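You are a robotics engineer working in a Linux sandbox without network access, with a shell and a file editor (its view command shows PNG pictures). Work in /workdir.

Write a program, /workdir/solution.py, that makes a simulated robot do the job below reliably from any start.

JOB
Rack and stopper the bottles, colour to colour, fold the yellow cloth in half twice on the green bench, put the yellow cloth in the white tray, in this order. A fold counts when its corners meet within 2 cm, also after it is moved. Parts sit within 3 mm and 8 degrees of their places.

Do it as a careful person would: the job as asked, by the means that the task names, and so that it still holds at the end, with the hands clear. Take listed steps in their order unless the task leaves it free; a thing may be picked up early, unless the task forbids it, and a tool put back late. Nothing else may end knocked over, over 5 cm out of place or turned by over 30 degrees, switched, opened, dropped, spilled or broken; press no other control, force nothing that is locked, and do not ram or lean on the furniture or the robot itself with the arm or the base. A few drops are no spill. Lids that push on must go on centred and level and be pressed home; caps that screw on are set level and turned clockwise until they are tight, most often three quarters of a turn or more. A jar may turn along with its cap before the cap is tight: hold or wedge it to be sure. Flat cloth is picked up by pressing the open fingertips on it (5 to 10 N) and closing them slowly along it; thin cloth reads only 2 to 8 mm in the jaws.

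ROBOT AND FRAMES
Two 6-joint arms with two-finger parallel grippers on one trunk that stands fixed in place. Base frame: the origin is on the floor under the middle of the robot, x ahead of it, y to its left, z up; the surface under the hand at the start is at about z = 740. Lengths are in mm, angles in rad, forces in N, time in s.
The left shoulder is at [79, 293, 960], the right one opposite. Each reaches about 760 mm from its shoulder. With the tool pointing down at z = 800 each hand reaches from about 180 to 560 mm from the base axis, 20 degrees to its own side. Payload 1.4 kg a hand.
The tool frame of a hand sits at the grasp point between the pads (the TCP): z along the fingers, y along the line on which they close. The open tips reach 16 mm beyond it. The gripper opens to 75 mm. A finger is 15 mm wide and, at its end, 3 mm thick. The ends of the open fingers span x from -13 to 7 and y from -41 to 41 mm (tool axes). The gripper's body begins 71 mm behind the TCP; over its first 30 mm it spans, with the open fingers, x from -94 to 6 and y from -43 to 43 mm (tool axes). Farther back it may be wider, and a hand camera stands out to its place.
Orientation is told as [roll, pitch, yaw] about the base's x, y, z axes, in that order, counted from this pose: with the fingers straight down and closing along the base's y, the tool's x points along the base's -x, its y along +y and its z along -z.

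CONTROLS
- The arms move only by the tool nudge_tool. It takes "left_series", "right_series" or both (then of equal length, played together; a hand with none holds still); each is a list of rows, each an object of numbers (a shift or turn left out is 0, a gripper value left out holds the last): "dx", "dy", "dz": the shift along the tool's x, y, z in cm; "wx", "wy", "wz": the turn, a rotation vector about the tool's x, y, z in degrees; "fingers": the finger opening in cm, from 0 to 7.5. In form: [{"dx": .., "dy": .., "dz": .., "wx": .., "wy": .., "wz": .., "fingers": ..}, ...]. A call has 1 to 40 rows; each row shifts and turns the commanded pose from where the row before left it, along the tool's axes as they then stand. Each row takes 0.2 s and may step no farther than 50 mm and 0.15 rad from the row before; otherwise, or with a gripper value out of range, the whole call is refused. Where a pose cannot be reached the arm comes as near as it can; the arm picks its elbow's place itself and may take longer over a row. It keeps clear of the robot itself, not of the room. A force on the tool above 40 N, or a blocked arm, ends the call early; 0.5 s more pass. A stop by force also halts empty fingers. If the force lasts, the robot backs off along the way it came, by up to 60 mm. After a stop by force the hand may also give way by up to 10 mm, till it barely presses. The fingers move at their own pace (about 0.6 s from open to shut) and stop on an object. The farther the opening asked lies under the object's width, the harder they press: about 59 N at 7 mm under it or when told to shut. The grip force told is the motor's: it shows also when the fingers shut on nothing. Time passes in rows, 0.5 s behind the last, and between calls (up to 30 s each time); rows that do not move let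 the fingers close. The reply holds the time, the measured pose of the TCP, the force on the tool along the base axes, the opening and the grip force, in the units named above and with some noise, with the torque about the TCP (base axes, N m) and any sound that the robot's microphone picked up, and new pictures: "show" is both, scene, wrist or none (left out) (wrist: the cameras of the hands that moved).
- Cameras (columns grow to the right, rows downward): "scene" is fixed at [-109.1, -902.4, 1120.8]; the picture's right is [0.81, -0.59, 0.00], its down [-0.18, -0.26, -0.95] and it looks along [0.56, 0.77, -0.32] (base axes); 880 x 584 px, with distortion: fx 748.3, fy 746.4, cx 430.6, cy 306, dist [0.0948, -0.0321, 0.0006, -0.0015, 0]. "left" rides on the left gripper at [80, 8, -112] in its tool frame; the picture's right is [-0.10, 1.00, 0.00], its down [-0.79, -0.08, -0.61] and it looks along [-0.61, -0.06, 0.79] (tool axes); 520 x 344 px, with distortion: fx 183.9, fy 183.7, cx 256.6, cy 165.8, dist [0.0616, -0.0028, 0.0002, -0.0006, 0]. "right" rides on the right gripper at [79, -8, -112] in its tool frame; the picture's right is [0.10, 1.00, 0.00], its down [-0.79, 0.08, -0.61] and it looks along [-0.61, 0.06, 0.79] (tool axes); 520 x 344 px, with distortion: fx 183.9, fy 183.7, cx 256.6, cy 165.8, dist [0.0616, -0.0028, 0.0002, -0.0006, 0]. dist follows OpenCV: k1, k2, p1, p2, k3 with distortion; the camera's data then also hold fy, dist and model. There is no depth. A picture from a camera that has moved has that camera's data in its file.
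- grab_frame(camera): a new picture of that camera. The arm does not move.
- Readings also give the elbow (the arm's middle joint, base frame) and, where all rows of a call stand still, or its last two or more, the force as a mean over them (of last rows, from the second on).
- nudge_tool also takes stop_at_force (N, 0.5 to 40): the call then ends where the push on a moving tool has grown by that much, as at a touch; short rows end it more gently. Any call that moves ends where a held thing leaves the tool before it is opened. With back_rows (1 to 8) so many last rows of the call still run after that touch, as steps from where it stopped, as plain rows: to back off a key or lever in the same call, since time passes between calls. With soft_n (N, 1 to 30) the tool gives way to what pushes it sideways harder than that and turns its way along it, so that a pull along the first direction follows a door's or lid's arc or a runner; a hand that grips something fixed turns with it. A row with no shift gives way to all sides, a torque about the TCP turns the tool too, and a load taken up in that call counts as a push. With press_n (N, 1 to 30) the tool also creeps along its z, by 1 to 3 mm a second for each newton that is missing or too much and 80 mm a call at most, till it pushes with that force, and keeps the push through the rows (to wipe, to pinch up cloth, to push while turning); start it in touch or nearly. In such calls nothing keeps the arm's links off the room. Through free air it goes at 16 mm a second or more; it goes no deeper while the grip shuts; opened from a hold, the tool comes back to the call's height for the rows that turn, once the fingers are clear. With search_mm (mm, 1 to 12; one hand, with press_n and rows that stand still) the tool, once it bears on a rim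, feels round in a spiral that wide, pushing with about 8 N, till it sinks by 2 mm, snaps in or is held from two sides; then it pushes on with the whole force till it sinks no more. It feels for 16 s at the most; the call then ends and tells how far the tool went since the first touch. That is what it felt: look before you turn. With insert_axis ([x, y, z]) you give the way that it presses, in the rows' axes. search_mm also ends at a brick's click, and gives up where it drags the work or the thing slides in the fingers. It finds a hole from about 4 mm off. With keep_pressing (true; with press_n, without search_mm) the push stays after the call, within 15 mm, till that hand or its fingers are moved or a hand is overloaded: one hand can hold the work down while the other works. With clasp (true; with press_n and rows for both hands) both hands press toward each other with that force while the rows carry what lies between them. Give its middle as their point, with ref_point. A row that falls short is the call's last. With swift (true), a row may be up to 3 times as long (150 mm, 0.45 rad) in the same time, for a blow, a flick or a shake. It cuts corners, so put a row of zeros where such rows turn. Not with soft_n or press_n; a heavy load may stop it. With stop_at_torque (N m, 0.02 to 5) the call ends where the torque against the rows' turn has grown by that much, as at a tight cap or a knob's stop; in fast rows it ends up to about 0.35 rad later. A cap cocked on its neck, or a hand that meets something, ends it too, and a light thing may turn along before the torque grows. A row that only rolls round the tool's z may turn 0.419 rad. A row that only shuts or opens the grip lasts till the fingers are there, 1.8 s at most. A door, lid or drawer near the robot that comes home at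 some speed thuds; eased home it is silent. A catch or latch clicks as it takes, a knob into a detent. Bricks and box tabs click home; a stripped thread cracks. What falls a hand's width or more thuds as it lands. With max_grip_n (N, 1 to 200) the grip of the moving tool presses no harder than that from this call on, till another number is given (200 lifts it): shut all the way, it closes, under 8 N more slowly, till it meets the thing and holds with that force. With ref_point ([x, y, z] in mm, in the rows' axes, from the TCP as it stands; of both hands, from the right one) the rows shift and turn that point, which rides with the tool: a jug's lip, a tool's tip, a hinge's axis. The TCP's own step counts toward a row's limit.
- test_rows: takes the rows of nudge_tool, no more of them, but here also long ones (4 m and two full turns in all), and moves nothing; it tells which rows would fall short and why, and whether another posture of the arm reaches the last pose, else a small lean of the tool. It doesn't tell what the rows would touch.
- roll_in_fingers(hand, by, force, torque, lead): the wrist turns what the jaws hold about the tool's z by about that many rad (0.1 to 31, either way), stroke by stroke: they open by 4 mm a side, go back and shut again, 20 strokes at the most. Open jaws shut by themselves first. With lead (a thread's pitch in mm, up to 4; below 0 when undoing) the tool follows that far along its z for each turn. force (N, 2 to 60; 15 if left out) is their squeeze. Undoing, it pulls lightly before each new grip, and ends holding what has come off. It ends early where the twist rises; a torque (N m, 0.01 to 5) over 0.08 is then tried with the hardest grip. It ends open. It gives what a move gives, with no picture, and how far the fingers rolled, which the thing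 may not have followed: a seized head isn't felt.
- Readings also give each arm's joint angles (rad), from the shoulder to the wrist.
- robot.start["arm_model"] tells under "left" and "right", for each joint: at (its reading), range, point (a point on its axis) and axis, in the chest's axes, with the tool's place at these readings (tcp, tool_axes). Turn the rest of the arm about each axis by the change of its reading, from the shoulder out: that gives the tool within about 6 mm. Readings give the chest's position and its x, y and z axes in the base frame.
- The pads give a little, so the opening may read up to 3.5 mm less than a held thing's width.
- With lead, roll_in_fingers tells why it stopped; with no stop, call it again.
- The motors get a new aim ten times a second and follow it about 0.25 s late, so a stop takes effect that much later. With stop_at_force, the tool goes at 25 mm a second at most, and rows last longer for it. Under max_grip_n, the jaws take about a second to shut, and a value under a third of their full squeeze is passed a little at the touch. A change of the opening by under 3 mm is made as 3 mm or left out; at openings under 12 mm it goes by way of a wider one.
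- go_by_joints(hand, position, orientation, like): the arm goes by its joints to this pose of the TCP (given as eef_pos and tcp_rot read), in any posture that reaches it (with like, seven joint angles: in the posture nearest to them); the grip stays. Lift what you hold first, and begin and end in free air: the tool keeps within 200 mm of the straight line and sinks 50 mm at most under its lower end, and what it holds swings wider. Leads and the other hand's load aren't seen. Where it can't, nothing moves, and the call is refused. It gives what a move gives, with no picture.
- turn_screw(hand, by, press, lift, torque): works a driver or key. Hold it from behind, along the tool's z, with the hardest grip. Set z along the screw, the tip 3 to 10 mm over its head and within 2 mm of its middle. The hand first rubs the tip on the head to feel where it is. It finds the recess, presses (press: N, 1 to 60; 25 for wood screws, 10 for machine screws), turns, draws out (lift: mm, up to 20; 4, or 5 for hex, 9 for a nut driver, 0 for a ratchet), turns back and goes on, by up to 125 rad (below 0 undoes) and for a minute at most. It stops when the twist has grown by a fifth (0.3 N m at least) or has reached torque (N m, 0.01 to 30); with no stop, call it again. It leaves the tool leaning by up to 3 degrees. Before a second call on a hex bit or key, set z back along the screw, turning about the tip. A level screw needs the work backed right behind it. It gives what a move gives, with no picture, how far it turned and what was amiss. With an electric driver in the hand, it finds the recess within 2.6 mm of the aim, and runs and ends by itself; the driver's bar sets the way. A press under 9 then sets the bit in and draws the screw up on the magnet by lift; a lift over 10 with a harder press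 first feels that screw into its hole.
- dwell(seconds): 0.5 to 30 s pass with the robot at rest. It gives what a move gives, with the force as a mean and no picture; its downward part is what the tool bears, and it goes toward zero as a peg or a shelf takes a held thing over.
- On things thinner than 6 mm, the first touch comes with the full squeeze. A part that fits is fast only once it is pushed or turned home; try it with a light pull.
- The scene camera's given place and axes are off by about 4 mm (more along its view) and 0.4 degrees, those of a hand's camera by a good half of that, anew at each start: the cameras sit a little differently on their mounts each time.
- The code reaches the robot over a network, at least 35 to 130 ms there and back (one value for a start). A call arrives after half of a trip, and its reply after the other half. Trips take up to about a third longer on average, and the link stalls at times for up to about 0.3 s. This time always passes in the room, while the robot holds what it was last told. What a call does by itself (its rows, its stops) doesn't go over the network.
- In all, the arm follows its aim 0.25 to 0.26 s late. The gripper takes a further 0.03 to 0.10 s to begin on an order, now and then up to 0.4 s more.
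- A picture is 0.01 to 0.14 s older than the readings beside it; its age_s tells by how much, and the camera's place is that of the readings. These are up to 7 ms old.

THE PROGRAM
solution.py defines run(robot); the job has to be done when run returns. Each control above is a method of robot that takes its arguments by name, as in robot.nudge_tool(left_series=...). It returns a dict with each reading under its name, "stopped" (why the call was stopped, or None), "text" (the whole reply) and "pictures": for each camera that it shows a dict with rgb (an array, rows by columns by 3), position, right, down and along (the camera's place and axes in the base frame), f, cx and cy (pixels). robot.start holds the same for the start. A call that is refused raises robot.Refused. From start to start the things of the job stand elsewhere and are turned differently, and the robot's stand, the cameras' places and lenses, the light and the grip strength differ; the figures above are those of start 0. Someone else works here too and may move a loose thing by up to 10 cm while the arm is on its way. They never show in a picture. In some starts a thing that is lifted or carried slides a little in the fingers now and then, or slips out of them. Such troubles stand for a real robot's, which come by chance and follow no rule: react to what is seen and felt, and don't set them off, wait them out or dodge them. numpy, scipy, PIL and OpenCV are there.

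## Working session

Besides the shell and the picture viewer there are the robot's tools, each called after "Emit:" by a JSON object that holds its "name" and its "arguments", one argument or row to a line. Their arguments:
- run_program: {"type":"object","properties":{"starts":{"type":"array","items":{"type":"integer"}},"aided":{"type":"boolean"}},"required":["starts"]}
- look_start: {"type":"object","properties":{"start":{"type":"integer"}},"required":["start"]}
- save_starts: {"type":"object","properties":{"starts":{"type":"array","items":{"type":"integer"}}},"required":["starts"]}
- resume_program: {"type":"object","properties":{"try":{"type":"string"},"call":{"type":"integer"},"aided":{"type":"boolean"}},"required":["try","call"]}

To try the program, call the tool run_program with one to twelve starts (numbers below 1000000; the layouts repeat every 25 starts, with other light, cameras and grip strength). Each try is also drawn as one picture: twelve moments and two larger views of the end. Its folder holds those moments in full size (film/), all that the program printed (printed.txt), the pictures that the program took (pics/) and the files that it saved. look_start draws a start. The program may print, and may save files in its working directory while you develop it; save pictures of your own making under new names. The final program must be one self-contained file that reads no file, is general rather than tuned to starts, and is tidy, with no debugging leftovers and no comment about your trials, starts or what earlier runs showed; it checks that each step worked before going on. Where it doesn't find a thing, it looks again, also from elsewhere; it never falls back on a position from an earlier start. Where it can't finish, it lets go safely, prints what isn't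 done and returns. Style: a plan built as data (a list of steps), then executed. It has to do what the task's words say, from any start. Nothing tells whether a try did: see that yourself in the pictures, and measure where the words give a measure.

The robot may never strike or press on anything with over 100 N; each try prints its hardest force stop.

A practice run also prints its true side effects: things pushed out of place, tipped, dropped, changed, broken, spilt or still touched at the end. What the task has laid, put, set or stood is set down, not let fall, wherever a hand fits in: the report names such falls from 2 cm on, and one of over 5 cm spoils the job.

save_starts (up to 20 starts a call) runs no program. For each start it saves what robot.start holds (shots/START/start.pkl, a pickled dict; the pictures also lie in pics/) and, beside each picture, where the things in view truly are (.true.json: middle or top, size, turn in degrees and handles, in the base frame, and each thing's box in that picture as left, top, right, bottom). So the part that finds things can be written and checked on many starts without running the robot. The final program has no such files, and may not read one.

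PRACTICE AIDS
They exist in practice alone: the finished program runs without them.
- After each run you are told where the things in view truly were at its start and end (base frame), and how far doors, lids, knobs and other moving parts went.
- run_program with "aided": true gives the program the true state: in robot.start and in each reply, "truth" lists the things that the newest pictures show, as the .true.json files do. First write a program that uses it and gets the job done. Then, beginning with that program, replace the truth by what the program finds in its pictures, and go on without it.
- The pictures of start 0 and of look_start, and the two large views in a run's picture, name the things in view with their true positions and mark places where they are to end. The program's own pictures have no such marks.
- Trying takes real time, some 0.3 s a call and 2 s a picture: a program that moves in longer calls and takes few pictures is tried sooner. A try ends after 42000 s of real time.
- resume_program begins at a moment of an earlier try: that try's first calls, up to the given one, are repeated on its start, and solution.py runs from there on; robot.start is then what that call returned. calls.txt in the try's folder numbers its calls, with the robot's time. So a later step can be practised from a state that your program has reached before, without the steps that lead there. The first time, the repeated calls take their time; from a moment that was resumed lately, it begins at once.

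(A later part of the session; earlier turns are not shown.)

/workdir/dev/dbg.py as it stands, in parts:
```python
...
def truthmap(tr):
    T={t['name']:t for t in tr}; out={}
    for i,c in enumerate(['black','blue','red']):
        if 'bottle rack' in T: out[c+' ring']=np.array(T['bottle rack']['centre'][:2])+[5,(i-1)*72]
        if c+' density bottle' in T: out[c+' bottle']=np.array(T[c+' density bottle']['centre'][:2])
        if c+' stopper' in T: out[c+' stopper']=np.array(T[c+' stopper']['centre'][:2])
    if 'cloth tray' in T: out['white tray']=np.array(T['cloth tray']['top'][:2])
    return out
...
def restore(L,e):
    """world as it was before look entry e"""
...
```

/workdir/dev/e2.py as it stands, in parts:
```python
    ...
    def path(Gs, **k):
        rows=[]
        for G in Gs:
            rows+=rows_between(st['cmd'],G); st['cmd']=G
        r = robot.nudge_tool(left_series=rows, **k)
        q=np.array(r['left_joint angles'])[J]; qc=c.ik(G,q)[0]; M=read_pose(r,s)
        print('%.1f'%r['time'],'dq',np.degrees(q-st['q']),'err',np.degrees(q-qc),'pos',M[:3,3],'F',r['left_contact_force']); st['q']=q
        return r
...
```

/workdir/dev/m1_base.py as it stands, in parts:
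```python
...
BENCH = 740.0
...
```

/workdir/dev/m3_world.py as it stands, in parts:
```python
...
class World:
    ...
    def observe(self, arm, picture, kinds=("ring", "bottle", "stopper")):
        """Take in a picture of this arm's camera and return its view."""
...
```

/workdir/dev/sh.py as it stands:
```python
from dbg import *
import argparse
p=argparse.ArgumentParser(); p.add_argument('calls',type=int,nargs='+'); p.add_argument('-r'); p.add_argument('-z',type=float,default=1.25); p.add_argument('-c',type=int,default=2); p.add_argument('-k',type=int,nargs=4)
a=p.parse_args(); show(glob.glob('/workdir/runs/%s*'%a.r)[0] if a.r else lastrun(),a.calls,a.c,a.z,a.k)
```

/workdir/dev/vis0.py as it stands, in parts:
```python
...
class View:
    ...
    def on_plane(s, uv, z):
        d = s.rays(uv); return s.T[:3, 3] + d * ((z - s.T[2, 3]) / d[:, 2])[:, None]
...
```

```bash
cd /workdir/dev; cat m2_vision.py; cat dbg.py
```

```text
# ---------------------------------------------------------------- pictures

FINGER_TIP = np.array([[6, 0, 16], [6, 3, 16], [-8, 0, 16], [6, 8, -15], [6, 0, -15], [-24, 0, -15]])
FINGER_ROOT = np.array([[6, 8, -15], [6, 0, -15], [-24, 0, -15], [6, 24, -50], [6, 27, -66], [6, 0, -66],
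                        [-88, 0, -66]])
PALM = np.array([[8, -64, -60], [8, 64, -60], [8, -45, -105], [8, 45, -105], [-30, -45, -150], [-30, 45, -150]])
EDGE_WEIGHTS = {"red": (1, -0.6, -0.6), "blue": (-1, -0.1, 0.8), "black": (-0.4, -0.4, -0.3),
                "white": (1.5, -1.6, 0.1), "yellow": (1, -0.3, -0.7)}
BENCH_COLOUR = np.array([127.0, 150.0, 135.0])
WORK_AREA = np.array([[220.0, -700.0], [730.0, 620.0]])


def in_work_area(points):
    return np.all((points[:, :2] > WORK_AREA[0]) & (points[:, :2] < WORK_AREA[1]), axis=1)


def ramp(values, low, high):
    return np.clip((values - low) / (high - low), 0, 1)


def sample(image, pixels):
    return map_coordinates(image, [pixels[..., 1], pixels[..., 0]], order=1, mode="nearest")


class View:
    """A picture, the pose of its camera and what of it the grippers hide."""

    def __init__(self, picture):
        axes = np.column_stack([picture["right"], picture["down"], picture["along"]])
        self.given = pose(picture["position"], Rotation.from_matrix(axes).as_matrix())
        self.camera = self.given
        self.focal = np.array([picture["f"], picture.get("fy", picture["f"])])
        self.centre = np.array([picture["cx"], picture["cy"]])
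        self.distortion = np.array(picture.get("dist", np.zeros(5)), float)
        self.rgb = self.balanced(np.asarray(picture["rgb"], np.float32))
        self.hidden = np.zeros(self.rgb.shape[:2], np.uint8)
        red, green, blue = cv2.GaussianBlur(self.rgb, (0, 0), 0.6).transpose(2, 0, 1)
        total = red + green + blue + 30
        self.shares = {
            "red": ramp((red - np.maximum(green, blue) - abs(green - blue)) / total, 0.05, 0.13),
            "blue": ramp((blue - np.maximum(red, green)) / total, 0.025, 0.08),
            "yellow": ramp((np.minimum(red, green) - blue) / total, 0.07, 0.13) * (red > 0.95 * green),
        }
        plain = 1 - np.maximum(self.shares["red"], self.shares["blue"])
        self.shares["black"] = ramp(np.maximum(np.maximum(red, green), blue), 95, 73) * plain
        self.shares["green"] = ramp((green - np.maximum(red, blue)) / total, 0.005, 0.02)
        self.shares["white"] = (ramp((green - red) / total, 0.038, 0.018) * ramp(green, 70, 100)
                                * plain * (1 - self.shares["yellow"]))

    @staticmethod
    def balanced(rgb):
        """The picture with its brightness and colour cast set by the green bench."""
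        red, green, blue = rgb.transpose(2, 0, 1)
        bench = (green > 1.07 * red) & (green > 1.04 * blue) & (green > 70)
        if bench.mean() < 0.02:
            return rgb
        return rgb * np.clip(BENCH_COLOUR / np.median(rgb[bench], axis=0), 0.7, 1.45).astype(np.float32)

    @property
    def eye(self):
        return self.camera[:3, 3]

    def project(self, points, camera=None):
        camera = self.camera if camera is None else camera
        local = (np.asarray(points, float) - camera[:3, 3]) @ camera[:3, :3]
        depth = np.maximum(local[..., 2], 1.0)
        x, y = local[..., 0] / depth, local[..., 1] / depth
        k1, k2, p1, p2, k3 = self.distortion
        square = np.minimum(x * x + y * y, 4.0)
        radial = 1 + square * (k1 + square * (k2 + square * k3))
        return np.stack([x * radial + 2 * p1 * x * y + p2 * (square + 2 * x * x),
                         y * radial + 2 * p2 * x * y + p1 * (square + 2 * y * y)], -1) * self.focal + self.centre

    def rays(self, pixels):
        matrix = np.array([[self.focal[0], 0, self.centre[0]], [0, self.focal[1], self.centre[1]], [0, 0, 1]])
        flat = cv2.undistortPoints(np.asarray(pixels, float).reshape(-1, 1, 2), matrix, self.distortion)
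        return np.c_[flat.reshape(-1, 2), np.ones(len(flat))] @ self.camera[:3, :3].T

    def on_plane(self, pixels, height):
        rays = self.rays(pixels)
        return self.eye + rays * ((height - self.eye[2]) / np.minimum(rays[:, 2], -1e-3))[:, None]

    def hide(self, points, margin=2):
        """Mark the convex hull of these points as hidden."""
        points = points[(points - self.eye) @ self.camera[:3, 2] > 10]
        if len(points) > 2:
            hull = cv2.convexHull(np.clip(self.project(points), -4000, 4000).round().astype(np.int32))
            cv2.fillConvexPoly(self.hidden, hull, 1)
            cv2.polylines(self.hidden, [hull], True, 1, 2 * margin)

    def hide_gripper(self, tool, width, margin=2):
        for hull in (FINGER_TIP, FINGER_ROOT):
            for side in (-1, 1):
                self.hide(apply(tool, (hull + [0, width / 2, 0]) * [1, side, 1]), margin)
        self.hide(apply(tool, PALM), margin)

    def shows(self, pixels):
        size = np.array(self.hidden.shape[::-1])
        inside = np.all((pixels > 2) & (pixels < size - 3), axis=-1)
        cells = np.clip(pixels, 0, size - 1).round().astype(int)
        return inside & (self.hidden[cells[..., 1], cells[..., 0]] == 0)

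    def edges(self, colour, points, inward, reach):
        """Look across an outline for the colour's edge: its pixels, normals and where there was one."""
        pixels = self.project(points)
        along = unit(self.project(points + 0.2 * np.cross(inward, unit(points - self.eye))) - pixels)
        normals = along[:, ::-1] * [-1, 1]
        normals *= np.sign(np.sum((self.project(points + 0.2 * inward) - pixels) * normals, 1))[:, None]
        steps = np.arange(-reach - 1.5, reach + 1.51, 0.25)
        across = pixels[:, None] + steps[None, :, None] * normals[:, None]
        image = self.rgb @ np.array(EDGE_WEIGHTS[colour], np.float32)
        profile = sum(sample(image, across + k * along[:, None]) for k in (-1, 0, 1)) / 3
        slope = 4 * gaussian_filter1d(profile, 2.6, axis=1, order=1, mode="nearest")
        best, each = np.argmax(slope[:, 6:-6], 1) + 6, np.arange(len(points))
        before, peak, after = slope[each, best - 1], slope[each, best], slope[each, best + 1]
        offset = steps[best] + 0.125 * np.clip((before - after) / np.minimum(before - 2 * peak + after, -1e-6), -1, 1)
        found = pixels + offset[:, None] * normals
        sharp = (peak > 6) & (peak >= before) & (peak >= after)
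        coloured = sample(self.shares[colour], found + 1.5 * normals) > 0.25
        return found, normals, sharp & coloured & self.shows(found)

    def cloth_rim(self, height=BENCH + 2):
        """The rim of the yellow patches on the bench, and where it is the cloth's own and not cut off."""
        patch = cv2.morphologyEx(((self.shares["yellow"] > 0.5) & (self.hidden == 0)).astype(np.uint8),
                                 cv2.MORPH_OPEN, np.ones((2, 2)))
        blind = cv2.dilate(self.hidden, np.ones((7, 7)), borderValue=1)
        points, own = [np.zeros((0, 3))], [np.zeros(0, bool)]
        for contour in cv2.findContours(patch, cv2.RETR_EXTERNAL, cv2.CHAIN_APPROX_NONE)[0]:
            if cv2.contourArea(contour) > 150:
                rim = self.on_plane(contour[:, 0], height)
                if np.mean(in_work_area(rim)) > 0.8:
                    points.append(rim)
                    own.append(blind[contour[:, 0, 1], contour[:, 0, 0]] == 0)
        return np.vstack(points), np.concatenate(own)

    def cloth_corner(self, rim, own, diagonal):
        """The pixel of the cloth's corner that lies farthest along this diagonal; None if it is not in sight."""
        tip = rim[np.argmax(rim[:, :2] @ diagonal)]
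        distance = np.linalg.norm(rim - tip, axis=1)
        if not own[distance < 15].all() or np.linalg.norm(tip - self.eye) > 3.5 * (self.eye[2] - BENCH):
            return None
        across, normals, offsets = np.cross(UP, np.r_[diagonal, 0]), [], []
        for side in (-1, 1):
            leg = rim[own & (distance > 10) & (distance < 40) & (side * (rim - tip) @ across > 0)]
            if len(leg) < 4:
                return None
            along = unit(np.mean(leg - tip, axis=0))
            points, inward = tip + np.arange(6, 40, 2)[:, None] * along, side * np.cross(UP, along)
            pixels, sides, good = self.edges("yellow", points, np.tile(inward, (len(points), 1)), 3)
            good &= sample(self.shares["green"], pixels - 4 * sides) > 0.4
            if good.sum() < 7:
                return None
            found = self.on_plane(pixels[good], tip[2])[:, :2].astype(np.float32)
            dx, dy, x, y = cv2.fitLine(found, cv2.DIST_HUBER, 0, 0.01, 0.01).ravel()
            normals.append([-dy, dx])
            offsets.append(dx * y - dy * x)
        if abs(np.linalg.det(normals)) < 0.7:
            return None
        corner = np.r_[np.linalg.solve(normals, offsets), tip[2]]
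        return self.project(corner) if np.linalg.norm(corner - tip) < 12 else None


# ---------------------------------------------------------------- things

RING_OUTER, RING_INNER, RING_FLOOR, RING_TOP = 28.8, 23.35, 10.0, 26.0
BOTTLE_RADIUS, BAND_LOW, BAND_HIGH, BOTTLE_SHOULDER, BOTTLE_TOP, NECK_RADIUS = 22.3, 20.0, 30.1, 42.0, 78.0, 8.5
HEAD_RADIUS, HEAD_LOW, HEAD_HIGH, STOPPER_TOP = 8.25, 13.4, 28.2, 42.0
TRAY_HALF, TRAY_RIM, TRAY_FLOOR = np.array([135.0, 120.0]), 24.0, 4.0
DIAGONALS = {"near right": (-1, -1), "far right": (1, -1), "far left": (1, 1), "near left": (-1, 1)}


class Thing:
    """A rigid thing on the bench; place is the x, y, z of its foot and its turn about z."""

    SOLIDS = {"ring": [(RING_OUTER, RING_TOP)], "stopper": [(HEAD_RADIUS, HEAD_HIGH), (2.5, STOPPER_TOP)],
              "bottle": [(BOTTLE_RADIUS, BOTTLE_SHOULDER), (NECK_RADIUS, BOTTLE_TOP)], "tray": []}
    LEVEL = {"ring": RING_TOP, "bottle": 25.0, "stopper": 21.0, "tray": 15.0}

    def __init__(self, kind, colour):
        self.kind, self.colour = kind, colour
        self.name = f"{colour} {kind}"
        self.place = np.array([0, 0, BENCH + (TRAY_FLOOR if kind in ("bottle", "stopper") else 0), 0.0])
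        self.known = self.seen = self.held = False
        self.seat = self.guest = None
        self.sightings = 0

    @property
    def foot(self):
        return self.place[:3].copy()

    @property
    def frame(self):
        return pose(self.place[:3], turn(UP * self.place[3]))

    def outline(self, eye):
        """Points on the edges of its colour as seen from eye, and the way into the colour, in its frame."""
        return joined(self.tray_edges(eye) if self.kind == "tray" else self.round_edges(eye), eye)

    def round_edges(self, eye):
        distance, toward = np.hypot(eye[0], eye[1]), np.arctan2(eye[1], eye[0])
        angles = np.radians(np.arange(-176, 180, 16 if self.kind == "stopper" else 8))
        facing = np.cos(angles)

        def arc(radius, height, where, outward, upward):
            radial = circle(1, 0, toward + angles[where])
            return radial * radius + UP * height, np.cross(UP, radial), outward * radial + upward * UP

        def flanks(radius, low, high):
            half = np.arccos(min(radius / distance, 1))
            radial = circle(1, 0, toward + np.repeat([-half, half], 4))
            return radial * radius + np.tile(np.linspace(low + 3, high - 3, 4), 2)[:, None] * UP, UP, -radial

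        if self.kind == "bottle":
            near = facing > BOTTLE_RADIUS / distance + 0.12
            return [arc(BOTTLE_RADIUS, BAND_LOW, near, 0, 1), arc(BOTTLE_RADIUS, BAND_HIGH, near, 0, -1)]
        if self.kind == "stopper":
            return [arc(HEAD_RADIUS, HEAD_LOW, facing > HEAD_RADIUS / distance + 0.1, -1, 1),
                    arc(HEAD_RADIUS, HEAD_HIGH, (facing < 0) & (facing > -0.8), -1, -1),
                    flanks(HEAD_RADIUS, HEAD_LOW, HEAD_HIGH)]
        near = facing - RING_OUTER / distance
        pieces = [arc(RING_OUTER, RING_FLOOR, near > 0.05, -1, 1), arc(RING_OUTER, RING_TOP, near < -0.05, -1, -1)]
        if distance > 2.5 * RING_OUTER:
            pieces.append(flanks(RING_OUTER, RING_FLOOR, RING_TOP))
        if self.guest is None:
            for height, other in ((RING_TOP, RING_FLOOR), (RING_FLOOR, RING_TOP)):
                rim = circle(RING_INNER, height, toward + angles)
                through = eye + (rim - eye) * (other - eye[2]) / (height - eye[2])
                pieces.append(arc(RING_INNER, height, np.hypot(*through.T[:2]) < RING_INNER - 1.5, 1, 0))
        return pieces

    @staticmethod
    def tray_edges(eye):
        pieces = []
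        for axis in (0, 1):
            for side in (-1, 1):
                outward, along = side * np.eye(3)[axis], np.eye(3)[1 - axis]
                stations = np.linspace(-1, 1, 16)[:, None] * (TRAY_HALF[1 - axis] - 20)
                if eye @ outward - TRAY_HALF[axis] < 0.35 * eye[2]:
                    pieces.append((outward * TRAY_HALF[axis] + stations * along + UP * TRAY_RIM, along, -outward))
        return pieces

    def hides(self, points, eye, frame=None):
        """Which of these points lie behind it."""
        back = inverse(self.frame if frame is None else frame)
        eye, covered = apply(back, eye), np.zeros(len(points), bool)
        rays = apply(back, points) - eye
        square = np.sum(rays[:, :2] ** 2, 1) + 1e-9
        nearest = -(rays[:, :2] @ eye[:2]) / square
        miss = np.sum((eye[:2] + nearest[:, None] * rays[:, :2]) ** 2, 1)
        for radius, top in self.SOLIDS[self.kind]:
            half = np.sqrt(np.maximum((radius + 0.7) ** 2 - miss, 0) / square)
            enter, leave = np.maximum(nearest - half, 0), np.minimum(nearest + half, 1)
            heights = eye[2] + np.array([enter, leave]) * rays[:, 2]
            covered |= (enter < leave) & (heights.min(0) < top + 0.7) & (heights.max(0) > 0)
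        return covered


class Load:
    """A thing in the fingers and its pose in the tool frame."""

    def __init__(self, thing, frame):
        self.thing, self.frame = thing, frame
        self.cover = np.diag(np.square([0.5, 0.5, 0.5, 0.008, 0.012, 0.008]))
        self.seen = self.slid = False


def finger_outline(width, eye):
    """Points on the outline of both fingertips in the tool frame, and the way into the fingers."""
    depths, pieces = np.linspace(12, -6, 7), []
    edges = [(np.c_[np.full(7, 6.7), np.linspace(2.8, 6.0, 7), depths], (0, 0.15, -1), (0, -1, 0)),
             (np.c_[np.linspace(-8.0, -22.2, 7), np.zeros(7), depths], (-0.7, 0, -1), (0, 1, 0)),
             (np.array([[5.7, 1.2, 16], [5.7, 1.8, 16]]), (0, 1, 0), (-1, 0, 0))]
    for points, along, hint in edges:
        for mirror in np.array([[1, 1, 1], [1, -1, 1]]):
            pieces.append(((points + [0, width / 2, 0]) * mirror, along * mirror, hint * mirror))
    return joined(pieces, eye)


def joined(pieces, eye):
    """One outline from pieces of points, their direction and a hint at the inner side."""
    points, along, hint = (np.vstack([np.broadcast_to(piece[k], piece[0].shape) for piece in pieces])
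                           for k in range(3))
    inward = unit(np.cross(along, points - eye))
    return points, inward * np.sign(np.sum(inward * hint, 1))[:, None]


def match(view, thing, points, inward, shifts, least=0.6):
    """How well the outline, moved by each shift, parts the thing's colour from the rest; 0 to 1."""
    depth = max(9.0 if thing.kind == "tray" else 2.2, 1.3 * np.linalg.norm(points.mean(0) - view.eye) / view.focal[0])
    inner, outer = (view.project(points + side * depth * inward + shifts[:, None]) for side in (1, -1))
    shown = view.shows(inner) & view.shows(outer)
    share = view.shares[thing.colour]
    contrast = (sample(share, inner) * (1 - sample(share, outer))) * shown
    return contrast.sum(1) / np.maximum(shown.sum(1), least * len(points))


def filled(view, frame):
    """Whether a tray in this place would show no bench on its floor."""
    pixels = view.project(apply(frame, grid(1, 0.2) * [*TRAY_HALF - 25, 0]))
    pixels = pixels[view.shows(pixels)]
    return len(pixels) > 50 and np.mean(sample(view.shares["white"] + view.shares["yellow"], pixels) > 0.5) > 0.93


def grid(reach, step):
    steps = np.arange(-reach, reach + step / 2, step)
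    x, y = np.meshgrid(steps, steps)
    return np.c_[x.ravel(), y.ravel(), np.zeros(x.size)]
import sys,pickle,glob,os,time,json
sys.path.insert(0,'/workdir/dev')
for f in sorted(glob.glob('/workdir/dev/m[0-9]_*.py')): exec(compile(open(f).read(),f,'exec'))
np.set_printoptions(suppress=True,linewidth=200,precision=2)
def overlay(world,view,Z=2,extra=()):
    I=cv2.resize(np.clip(view.rgb,0,255).astype(np.uint8),None,fx=Z,fy=Z,interpolation=cv2.INTER_CUBIC)
    px=lambda q:tuple(np.clip((q+.5)*Z-.5,-9999,9999).round().astype(int))
    cs,_=cv2.findContours(cv2.resize(view.hidden,None,fx=Z,fy=Z,interpolation=cv2.INTER_NEAREST),cv2.RETR_LIST,cv2.CHAIN_APPROX_NONE); cv2.drawContours(I,cs,-1,(0,200,200),1)
    for t in world.things.values():
        if t.known and not t.held:
            P,_=world.outline(view,t)
            for q in view.project(P): cv2.circle(I,px(q),1,(0,255,0) if t.seen else (255,0,255),-1)
    for a in world.arms.values():
        if a.load:
            P,_=world.outline(view,a.load.thing,a.pose@a.load.frame)
            for q in view.project(P): cv2.circle(I,px(q),1,(255,255,0),-1)
    for c in world.corners:
        if c.known: cv2.circle(I,px(view.project(c.foot)),4,(255,0,0) if c.seen else (255,0,255),1)
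    for P in extra:
        for q in view.project(P): cv2.circle(I,px(q),2,(255,0,0),-1)
    return I
def sheet(ims,cols,name='/workdir/pics/a.png'):
    h=max(i.shape[0] for i in ims); w=max(i.shape[1] for i in ims); rows=(len(ims)+cols-1)//cols
    S=np.zeros((h*rows,w*cols,3),np.uint8)
    for k,i in enumerate(ims): S[k//cols*h:k//cols*h+i.shape[0],k%cols*w:k%cols*w+i.shape[1]]=i
    cv2.imwrite(name,S[...,::-1])
def truthmap(tr):
    T={t['name']:t for t in tr}; out={}
    for i,c in enumerate(['black','blue','red']):
        if 'bottle rack' in T: out[c+' ring']=np.array(T['bottle rack']['centre'][:2])+[5,(i-1)*72]
        if c+' density bottle' in T: out[c+' bottle']=np.array(T[c+' density bottle']['centre'][:2])
        if c+' stopper' in T: out[c+' stopper']=np.array(T[c+' stopper']['centre'][:2])
    if 'cloth tray' in T: out['white tray']=np.array(T['cloth tray']['top'][:2])
    return out
def lastrun(): return sorted(glob.glob('/workdir/runs/*'))[-1]
def restore(L,e):
    """world as it was before look entry e"""
    arms={s:Arm(s,L[0][2]) for s in SIDES}; W=World(arms); p=e[4]
    W.state[:]=p['state']; W.cover=p['cover'].copy(); W.mounted={arms[s] for s in p['mounted']}; W.last={arms[s]:v for s,v in p['last'].items()}
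    for n,d in p['things'].items():
        for k,v in d.items(): setattr(dict(W.things,**{c.name:c for c in W.corners})[n],k,W[v] if k in('seat','guest') and v else v)
    for s,d in p['arms'].items():
        a=arms[s]; a.q,a.read,a.width=d['q'],d['read'],d['width']
        if d['load']: a.load=Load(W[d['load'][0]],d['load'][1].copy()); a.load.cover=d['load'][2].copy()
    return W
def show(run,calls,cols=2,Z=1.25,crop=None):
    L=pickle.load(open(run+'/log.pkl','rb')); ims=[]
    for e in L:
        if e[0]=='look' and e[1] in calls:
            W=restore(L,e); v=W.observe(W.arms[e[2]],e[3],*e[5]); I=overlay(W,v,Z)
            if crop: I=np.ascontiguousarray(I[int(crop[1]*Z):int(crop[3]*Z),int(crop[0]*Z):int(crop[2]*Z)])
            cv2.putText(I,str(e[1]),(4,18),0,.6,(255,255,0),2); ims.append(I)
    sheet(ims,cols)
```

```bash
cd /workdir/dev; cat m7_plan.py; python3 sh.py 15 17 19 21 -r 121_start111
```

```text
# ---------------------------------------------------------------- the job

class Step(NamedTuple):
    name: str
    act: Callable
    check: Callable
    about: tuple = ()
    tries: int = 4


def check_parts_found(cell):
    if not all(thing.known for thing in parts(cell.world)):
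        raise Trouble("not all parts were found")


PLAN = [
    Step("find the rack, the bottles and the stoppers", find_parts, check_parts_found, tries=2),
    *[Step(f"rack the {colour} bottle", fit, check_fit, (f"{colour} bottle",), 6) for colour in COLOURS],
    *[Step(f"stopper the {colour} bottle", fit, check_fit, (f"{colour} stopper",), 6) for colour in COLOURS],
    Step("find the cloth and the tray", find_cloth_and_tray, check_flat, tries=2),
    Step("fold the cloth in half", fold_lengthwise, check_halved),
    Step("fold the cloth in half again", fold_across, check_quartered),
    Step("put the cloth in the white tray", lay_in_tray, check_in_tray),
]


def let_go(cell):
    """Set down what the fingers hold, open them and lift the hands clear."""
    for arm in cell.arms.values():
        if arm.push:
            cell.push([arm], 0)
    arm = cell.left
    if arm.load and fits(arm, arm.load.thing):
        set_down(cell)
    if arm.load:
        thing, fallen = arm.load.thing, np.r_[held_foot(arm)[:2], BENCH + TRAY_FLOOR]
        arm.load, thing.held = None, False
        cell.world.unseat(thing)
        cell.world.put(thing, fallen, 15, 2.0)
    for arm in cell.arms.values():
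        if arm.pose[2, 3] < BENCH + 165:
            cell.grip([arm], min(arm.width + 22, 75))
            cell.rise(arm, BENCH + 170, step=15)


def attempt(cell, action, step):
    """Run a step's action or its check; after trouble, say so and let go. True if there was none."""
    try:
        action(cell, *step.about)
        return True
    except Trouble as trouble:
        print(f"Trying to {step.name}: {trouble}.")
    for _ in range(3):
        with suppress(Trouble):
            let_go(cell)
            break
    return False


def carry_out(cell, step):
    """Do a step until its check finds it done; True if it is."""
    for _ in range(step.tries):
        attempt(cell, step.act, step)
        if attempt(cell, step.check, step):
            return True
    return False


def run(robot):
    cell, left_to_do = Cell(robot), list(PLAN)
    while left_to_do and carry_out(cell, left_to_do[0]):
        left_to_do.pop(0)
    with suppress(Trouble):
        cell.park(cell.left, cell.right)
    print("Not done: " + "; ".join(step.name for step in left_to_do) + "." if left_to_do else "The job is done.")
```

View /workdir/pics/a.png

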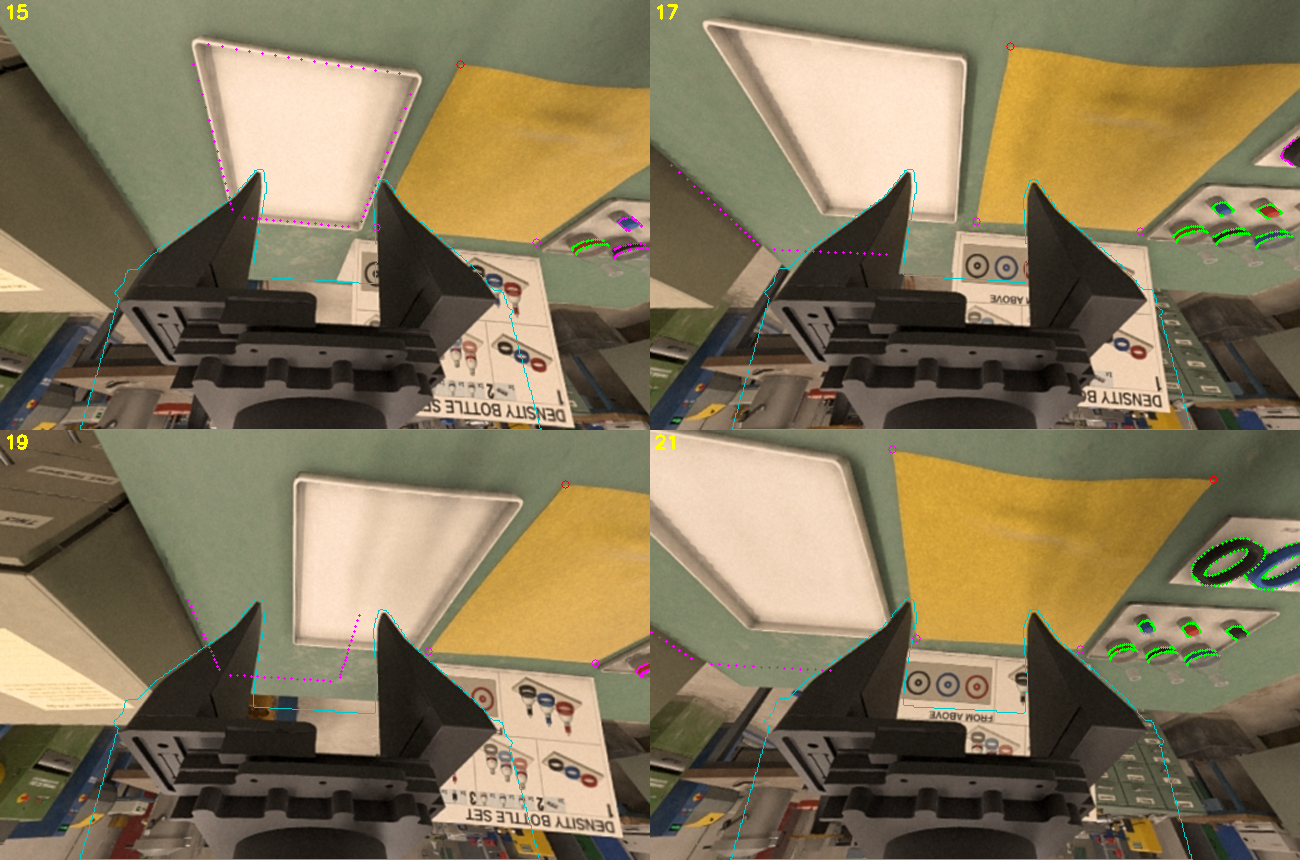

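```bash
cd /workdir/dev; cat > t_tray.py <<'E'
from dbg import *
run=glob.glob('/workdir/runs/%s*'%sys.argv[1])[0]
L=pickle.load(open(run+'/log.pkl','rb'))
print(truthmap(L[0][2]['truth'])['white tray'] if 'truth' in L[0][2] else '')
for e in L:
    if e[0]=='look' and e[1]<=int(sys.argv[2]):
        W=restore(L,e); t=W['white tray']; b=t.place.copy(); s0=W.sight
        def sight(view,thing,cs):
            p=s0(view,thing,cs)
            if p is not None and (thing is t or e[2]=='right'): print('     sight',thing.name,p, (p-thing.place)[:2])
            return p
        W.sight=sight
        v=W.observe(W.arms[e[2]],e[3],*e[5]); print(e[1],e[2],b,'->',t.place,t.known,t.seen,np.sqrt(np.diag(W.cover)[W.slots[t]]),len(W.mounted))
E
python3 t_tray.py 121_start111 21
```

```text
[ 510. -390.]
3 left [  0.   0. 740.   0.] -> [  0.   0. 740.   0.] False False [1. 1. 1. 1.] 1
5 left [  0.   0. 740.   0.] -> [  0.   0. 740.   0.] False False [1.01 1.01 1.   1.  ] 1
7 left [  0.   0. 740.   0.] -> [  0.   0. 740.   0.] False False [1.01 1.01 1.   1.  ] 1
     sight white tray [ 518.  -386.   740.    -0.1] [0. 0.]
10 left [  0.   0. 740.   0.] -> [ 507.85 -394.25  740.     -0.  ] True True [18.86  7.15  0.3   0.03] 1
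     sight white tray [ 507.85 -394.25  740.     -0.  ] [0. 0.]
12 left [ 507.85 -394.25  740.     -0.  ] -> [ 508.58 -397.69  740.      0.  ] True True [18.59  6.19  0.3   0.03] 1
     sight red bottle [675.88 183.61 743.97   0.  ] [45.   18.75]
15 right [ 508.58 -397.69  740.      0.  ] -> [ 519.3  -398.25  740.      0.02] True False [8.39 5.31 0.3  0.02] 2
     sight red bottle [645.61 184.9  743.96   0.  ] [11.25 18.75]
     sight blue bottle [638.38 333.17 743.89   0.  ] [ 7.5 22.5]
     sight black bottle [643.85 257.19 743.88  -0.  ] [11.25 18.75]
     sight red stopper [566.4  248.01 743.94   0.  ] [ 3.75 11.25]
     sight blue stopper [572.02 179.5  744.    -0.  ] [ 7.5 15. ]
     sight white tray [ 658.   -540.    740.     -1.57] [0. 0.]
17 right [ 519.3  -398.25  740.      0.02] -> [ 658.   -540.    740.     -1.57] True False [100.  100.    0.3   0.3] 2
19 right [ 658.   -540.    740.     -1.57] -> [ 658.   -540.    740.     -1.57] True False [100.  100.    0.3   0.3] 2
     sight blue ring [446.86 264.24 740.3    0.  ] [0.   2.32]
     sight black ring [447.04 189.68 740.11  -0.  ] [0. 0.]
     sight red bottle [632.66 168.57 744.     0.  ] [ 0. -0.]
     sight blue bottle [630.01 313.1  743.83   0.  ] [0. 0.]
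     sight black bottle [631.35 240.85 743.86   0.  ] [0. 0.]
     sight red stopper [561.15 239.61 744.01   0.  ] [ 0. -0.]
     sight blue stopper [562.65 169.38 743.95  -0.  ] [0.   2.11]
     sight black stopper [556.89 312.   743.86   0.  ] [-2.97  0.  ]
21 right [ 658.   -540.    740.     -1.57] -> [ 658.   -540.    740.     -1.57] True False [100.  100.    0.3   0.3] 2
```

```bash
cd /workdir/dev; ls ../shots | tr '\n' ' '; cat > t_wb.py <<'E'
from dbg import *
def stats(p):
    rgb=np.asarray(p['rgb'],np.float32); v=View(p); r,g,b=rgb.transpose(2,0,1)
    old=(g>1.07*r)&(g>1.04*b)&(g>70)
    R,C=np.mgrid[0:170:3,0:520:3]; px=np.c_[C.ravel(),R.ravel()]; P=v.on_plane(px,BENCH); ok=(P[:,0]>220)&(P[:,0]<700)&(abs(P[:,1])<550)
    c=cv2.GaussianBlur(rgb,(0,0),1.5)[px[ok,1],px[ok,0]]; c=c[c[:,1]>60]; q=c[:,1]/np.maximum(c[:,0],c[:,2]*1.06)
    t=np.percentile(q,90); m=np.median(c[q>t-0.06],0)
    return 'old %.2f %s new %.2f %s %.2f %.2f'%(old.mean(),np.median(rgb[old],0),np.mean(q>t-.06),m.round(),m[1]/m[0],m[1]/m[2])
run=glob.glob('/workdir/runs/%s*'%sys.argv[1])[0]
L=pickle.load(open(run+'/log.pkl','rb'))
for e in L:
    if e[0]=='look': print(e[1],e[2],stats(e[3]))
E
python3 t_wb.py 121_start111
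```

```text
0 1 10 11 12 13 14 2 3 4 5 6 7 8 9 3 left old 0.28 [119. 138. 113.] new 0.48 [119. 137. 113.] 1.16 1.22
5 left old 0.25 [116. 136. 111.] new 0.32 [115. 135. 110.] 1.17 1.23
7 left old 0.18 [119. 138. 113.] new 0.43 [119. 138. 114.] 1.16 1.22
10 left old 0.21 [108. 126. 103.] new 0.24 [105. 122.  99.] 1.17 1.23
12 left old 0.29 [105. 122. 100.] new 0.42 [104. 121.  99.] 1.16 1.23
15 right old 0.01 [121. 131. 101.] new 0.36 [124. 129. 101.] 1.05 1.28
17 right old 0.01 [122. 132. 101.] new 0.33 [122. 128. 100.] 1.05 1.29
19 right old 0.01 [114. 123.  95.] new 0.30 [121. 127.  99.] 1.04 1.28
21 right old 0.01 [120.  129.   99.5] new 0.28 [ 99. 103.  80.] 1.04 1.30
24 left old 0.25 [107. 125. 101.] new 0.45 [110. 128. 103.] 1.16 1.24
24 right old 0.04 [121. 130. 100.] new 0.42 [123. 131. 101.] 1.06 1.30
26 left old 0.27 [110. 128. 104.] new 0.44 [115. 134. 108.] 1.16 1.24
26 right old 0.05 [111. 120.  91.] new 0.41 [116. 122.  94.] 1.05 1.30
28 left old 0.27 [108. 125. 101.] new 0.38 [113. 132. 107.] 1.17 1.24
28 right old 0.04 [114. 122.  94.] new 0.38 [117. 124.  95.] 1.06 1.30
32 left old 0.26 [100. 116.  94.] new 0.34 [105. 123.  99.] 1.17 1.24
32 right old 0.04 [117. 127.  97.] new 0.33 [119. 126.  97.] 1.06 1.30
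38 right old 0.04 [111. 119.  91.] new 0.32 [112. 119.  91.] 1.06 1.30
52 left old 0.35 [121. 140. 115.] new 0.76 [122. 141. 115.] 1.15 1.22
52 right old 0.07 [105. 114.  87.] new 0.74 [112. 119.  91.] 1.06 1.30
57 right old 0.01 [113. 122.  93.] new 0.43 [124. 130. 101.] 1.04 1.29
59 right old 0.01 [106. 115.  88.] new 0.57 [117. 122.  95.] 1.04 1.29
61 right old 0.01 [114. 122.  94.] new 0.39 [123. 128. 100.] 1.04 1.29
63 right old 0.02 [118. 128.  98.] new 0.65 [129. 136. 106.] 1.05 1.28
65 right old 0.01 [113. 122.  94.] new 0.40 [119. 124.  96.] 1.04 1.29
67 right old 0.01 [112. 120.  92.] new 0.41 [116. 121.  94.] 1.04 1.29
69 right old 0.02 [110. 119.  91.] new 0.63 [124. 130. 102.] 1.05 1.28
72 right old 0.01 [120. 129.  99.] new 0.37 [111. 115.  90.] 1.04 1.29
74 right old 0.01 [111. 120.  93.] new 0.25 [107. 111.  86.] 1.03 1.29
76 right old 0.01 [ 93. 101.  77.] new 0.11 [ 99. 102.  78.] 1.03 1.31
80 right old 0.00 [ 98. 106.  81.] new 1.00 [197. 151.  58.] 0.77 2.61
```

```bash
cd /workdir/dev; cat > t_wb2.py <<'E'
from dbg import *
import re
seen={}
for d in sorted(glob.glob('/workdir/runs/*'))[::-1]:
    s=int(d.split('start')[1])
    if s in seen or not os.path.exists(d+'/log.pkl'): continue
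    try: L=pickle.load(open(d+'/log.pkl','rb'))
    except Exception: continue
    out={}
    for e in L:
        if e[0]=='look' and e[2] not in out:
            p=e[3]; rgb=np.asarray(p['rgb'],np.float32); v=View(p)
            R,C=np.mgrid[0:170:3,0:520:3]; px=np.c_[C.ravel(),R.ravel()]; P=v.on_plane(px,BENCH); ok=(P[:,0]>220)&(P[:,0]<700)&(abs(P[:,1])<550)
            c=cv2.GaussianBlur(rgb,(0,0),1.5)[px[ok,1],px[ok,0]]; c=c[c[:,1]>60]; q=c[:,1]/np.maximum(c[:,0],c[:,2]*1.06)
            t=np.percentile(q,90); m=np.median(c[q>t-0.06],0); out[e[2]]=(m[1],m[1]/m[0],m[1]/m[2])
    if len(out)==2: seen[s]=out
A=np.array([v for o in seen.values() for v in o.values()]); print(len(A)); 
for k in range(3): print(np.percentile(A[:,k],[0,2,5,10,50,90,95,98,100]))
print([(s,k,np.round(v,2).tolist()) for s,o in seen.items() for k,v in o.items() if v[1]<1.1 or v[2]<1.07])
E
time python3 t_wb2.py
```

```text
124
[106.42 118.3  119.83 124.74 143.72 165.03 172.32 178.58 190.86]
[1.05 1.08 1.09 1.11 1.15 1.2  1.22 1.24 1.26]
[1.06 1.11 1.11 1.13 1.18 1.22 1.24 1.28 1.34]
[(111, 'right', [129.4600067138672, 1.0499999523162842, 1.2799999713897705]), (108, 'right', [138.02999877929688, 1.090000033378601, 1.2300000190734863]), (58, 'left', [139.05999755859375, 1.100000023841858, 1.190000057220459]), (4, 'left', [132.4600067138672, 1.2100000381469727, 1.059999942779541]), (11, 'right', [165.77000427246094, 1.090000033378601, 1.1699999570846558]), (34, 'right', [162.22000122070312, 1.090000033378601, 1.190000057220459]), (31, 'left', [153.02999877929688, 1.100000023841858, 1.2200000286102295]), (31, 'right', [172.74000549316406, 1.090000033378601, 1.2100000381469727]), (28, 'right', [131.9199981689453, 1.0499999523162842, 1.2899999618530273]), (13, 'right', [161.3000030517578, 1.0800000429153442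, 1.2799999713897705])]
real	0m4.484s
user	0m3.175s
sys	0m1.203s
```

```bash
cd /workdir/dev; sed -n 80,200p hooks.py; grep -n "class Arm" -A45 m1_base.py; grep -n "View(" *.py | grep -v "^t_\|^e[0-9]\|^cal\|^vis"
```

```text
World.observe = _observe
FROZEN = {}
def freeze(cell):
    d = _plain(cell.world)
    d['armvars'] = {s: copy.deepcopy({k: v for k, v in vars(a).items() if k not in ('error', 'load')}) for s, a in cell.arms.items()}
    d['true'] = dict(TRUE); d['n'] = NCALL[0]
    FROZEN[NCALL[0]] = d
def thaw(robot):
    import base64, zlib
    p, start = pickle.loads(zlib.decompress(base64.b64decode(SNAPSHOT)))
    class R0: pass
    r0 = R0(); r0.start = start; cell = Cell(r0); cell.robot = robot; cell.reply = robot.start; W = cell.world; arms = cell.arms
    W.cloth_edge, W.flat_size, W.cloth_rim = (*p['extra'], None)[:3]
    W.state[:] = p['state']; W.cover = p['cover'].copy(); W.mounted = {arms[s] for s in p['mounted']}; W.last = {arms[s]: v for s, v in p['last'].items()}
    for n, d in p['things'].items():
        for k, v in d.items(): setattr(_all(W)[n], k, W[v] if k in ('seat', 'guest') and v else v)
    for s, a in arms.items():
        vars(a).update(p['armvars'][s]); d = p['arms'][s]
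        if d['load']: a.load = Load(W[d['load'][0]], d['load'][1].copy()); a.load.cover = d['load'][2].copy()
    TRUE.update(p['true']); NCALL[0] = p['n']; LOG[0] = ('start', 0, start)
    return cell
for _name in ('glide', 'grip', 'look_both'):
    def _wrap(f):
        def _g(self, *a, **k):
            freeze(self); r = f(self, *a, **k); freeze(self); return r
        return _g
    setattr(Cell, _name, _wrap(getattr(Cell, _name)))
def _after(name, say):
    f = globals()[name]
    def _g(cell, *a, **k):
        try: return f(cell, *a, **k)
        finally:
            try: say(cell, *a)
            except Exception as e: print('hook', name, repr(e)[:60])
    globals()[name] = _g
    PLAN[:] = [s._replace(check=_g) if s.check is f else s for s in PLAN]
_after('check_halved', lambda c: print('RESULT half', cloth_size(c.world), cloth_heading(c.world), spread()))
_after('check_quartered', lambda c: print('RESULT quarter', [0], bearing(c.world.cloth[1] - c.world.cloth[0]), spread()))
_after('check_in_tray', lambda c: print('RESULT end', spread()))
_after('scoop', lambda c, *a: print('RESULT scoop', c.right.width, spread()))
_after('check_fit', lambda c, n: print('RESULT released', n, c.world[n].seen, c.world[n].foot - c.world[n].seat.foot, rel(c.left, c.world[n])))
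_ridge0 = raise_ridge
def raise_ridge(cell, arm):
    if 'cloth' in TRUE: TRUE['flat'] = true_corners(); print('RESULT inset', (TRUE['flat'][:, :2] - tip_of(arm)[:2]).round().tolist())
    z = tip_of(arm); _ridge0(cell, arm)
    if 'cloth' in TRUE: print('RESULT stage', arm.width, tip_of(arm) - z, (true_corners() - TRUE['flat'])[:, :2].round().astype(int).tolist())
_shut0 = shut_on_cloth
def shut_on_cloth(cell, arms):
    second = sys._getframe(1).f_code.co_name == 'lay_across' and 'cloth' in TRUE
    if second: t0 = TRUE.get('flat', true_corners())
    _shut0(cell, arms)
    if second: print('RESULT pinch 2 [[0]]', cell.right.width, 10, 'true', (true_corners() - t0)[:, :2].round().astype(int).tolist())
    else: print('RESULT shut', [a.width for a in arms])
_carry0 = carry_out
def carry_out(cell, step):
    print('=====', step.name); return _carry0(cell, step)
def go_on(cell, first, last=None):
    for step in PLAN[first:last]:
        if not carry_out(cell, step): print('FAILED'); return
def run(robot):
    LOG.append(('start', 0, robot.start))
    try: main(robot)
    except Exception: traceback.print_exc(file=sys.stdout)
    finally:
        pickle.dump(LOG, open('log.pkl', 'wb')); pickle.dump(FROZEN, open('frozen.pkl', 'wb')); print('real time %.0f' % (time.time() - T0))
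        print('\n' * 3000)
88:class Arm:
89-    """One arm: its joints, what its readings are off by, and how it trails its command."""
90-
91-    JOINTS = [0, 1, 3, 4, 5, 6]
92-    OFFSET, SAG, BASE, SLACK, MOUNT = slice(0, 6), slice(6, 9), slice(9, 15), slice(15, 21), slice(21, 27)
93-    SPREAD = np.r_[np.radians([1.5, 2, 2, 4, 2.5, 2.5]), np.radians([0.7, 0.7, 0.7]),
94-                   5, 5, 6, np.radians([0.7, 0.7, 0.3]),
95-                   1.2, 1.2, 1.2, np.radians([0.3, 0.3, 0.3]),
96-                   1.5, 1.5, 1.5, np.radians([0.2, 0.2, 0.2])]
97-    STIFFNESS = np.array([80e3, 80e3, 80e3, 40e3, 10e3, 10e3])
98-    FRICTION = np.radians([0.28, 0.75, 0.75, 0.55, 0.35, 0.35])
99-
100-    def __init__(self, side, start):
101-        model = start["arm_model"][side]
102-        chest = pose(start["chest position"], np.array(start["chest axes"]).T)
103-        self.side = side
104-        self.home = np.array(model["at"])[self.JOINTS]
105-        self.range = np.array(model["range"])[self.JOINTS]
106-        self.points = apply(chest, np.array(model["point"])[self.JOINTS])
107-        self.axes = unit(np.array(model["axis"])[self.JOINTS] @ chest[:3, :3].T)
108-        self.tool = chest @ pose(model["tcp"], Rotation.from_matrix(np.array(model["tool_axes"]).T).as_matrix())
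109-        self.base = self.points[0]
110-        self.error = np.zeros(len(self.SPREAD))
111-        # The readings are nearly right in position in the middle of the reach, whatever the joints' offsets.
112-        middle = pose(self.base + [400, 0, -100], FINGERS_DOWN)
113-        self.trim = np.c_[self.jacobian(self.solve(middle, self.home)[0])[1][:3],
114-                          np.cross(np.eye(3), middle[:3, 3] - self.base).T]
115-        self.lag = np.array([-self.FRICTION, self.FRICTION])
116-        self.take(start)
117-        self.command = self.accepted = self.read
118-        self.lead = np.zeros(6)
119-        self.adrift = False
120-        self.push = self.push_wanted = 0.0
121-        self.load = None
122-
123-    def take(self, reply):
124-        side = self.side
125-        self.q = np.array(reply[side + "_joint angles"])[self.JOINTS]
126-        self.read = pose(reply[side + "_eef_pos"],
127-                         Rotation.from_euler("xyz", reply[side + "_tcp_rot"]).as_matrix() @ FINGERS_DOWN)
128-        self.q = self.solve(self.read, self.q)[0]
129-        self.width = reply[side + "_grip_width"]
130-        self.force = np.array(reply[side + "_contact_force"])
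131-
132-    def chain(self, q):
133-        """The tool's pose at these joint angles, and each joint's point and axis."""
m3_world.py:192:        view = View(picture)
```

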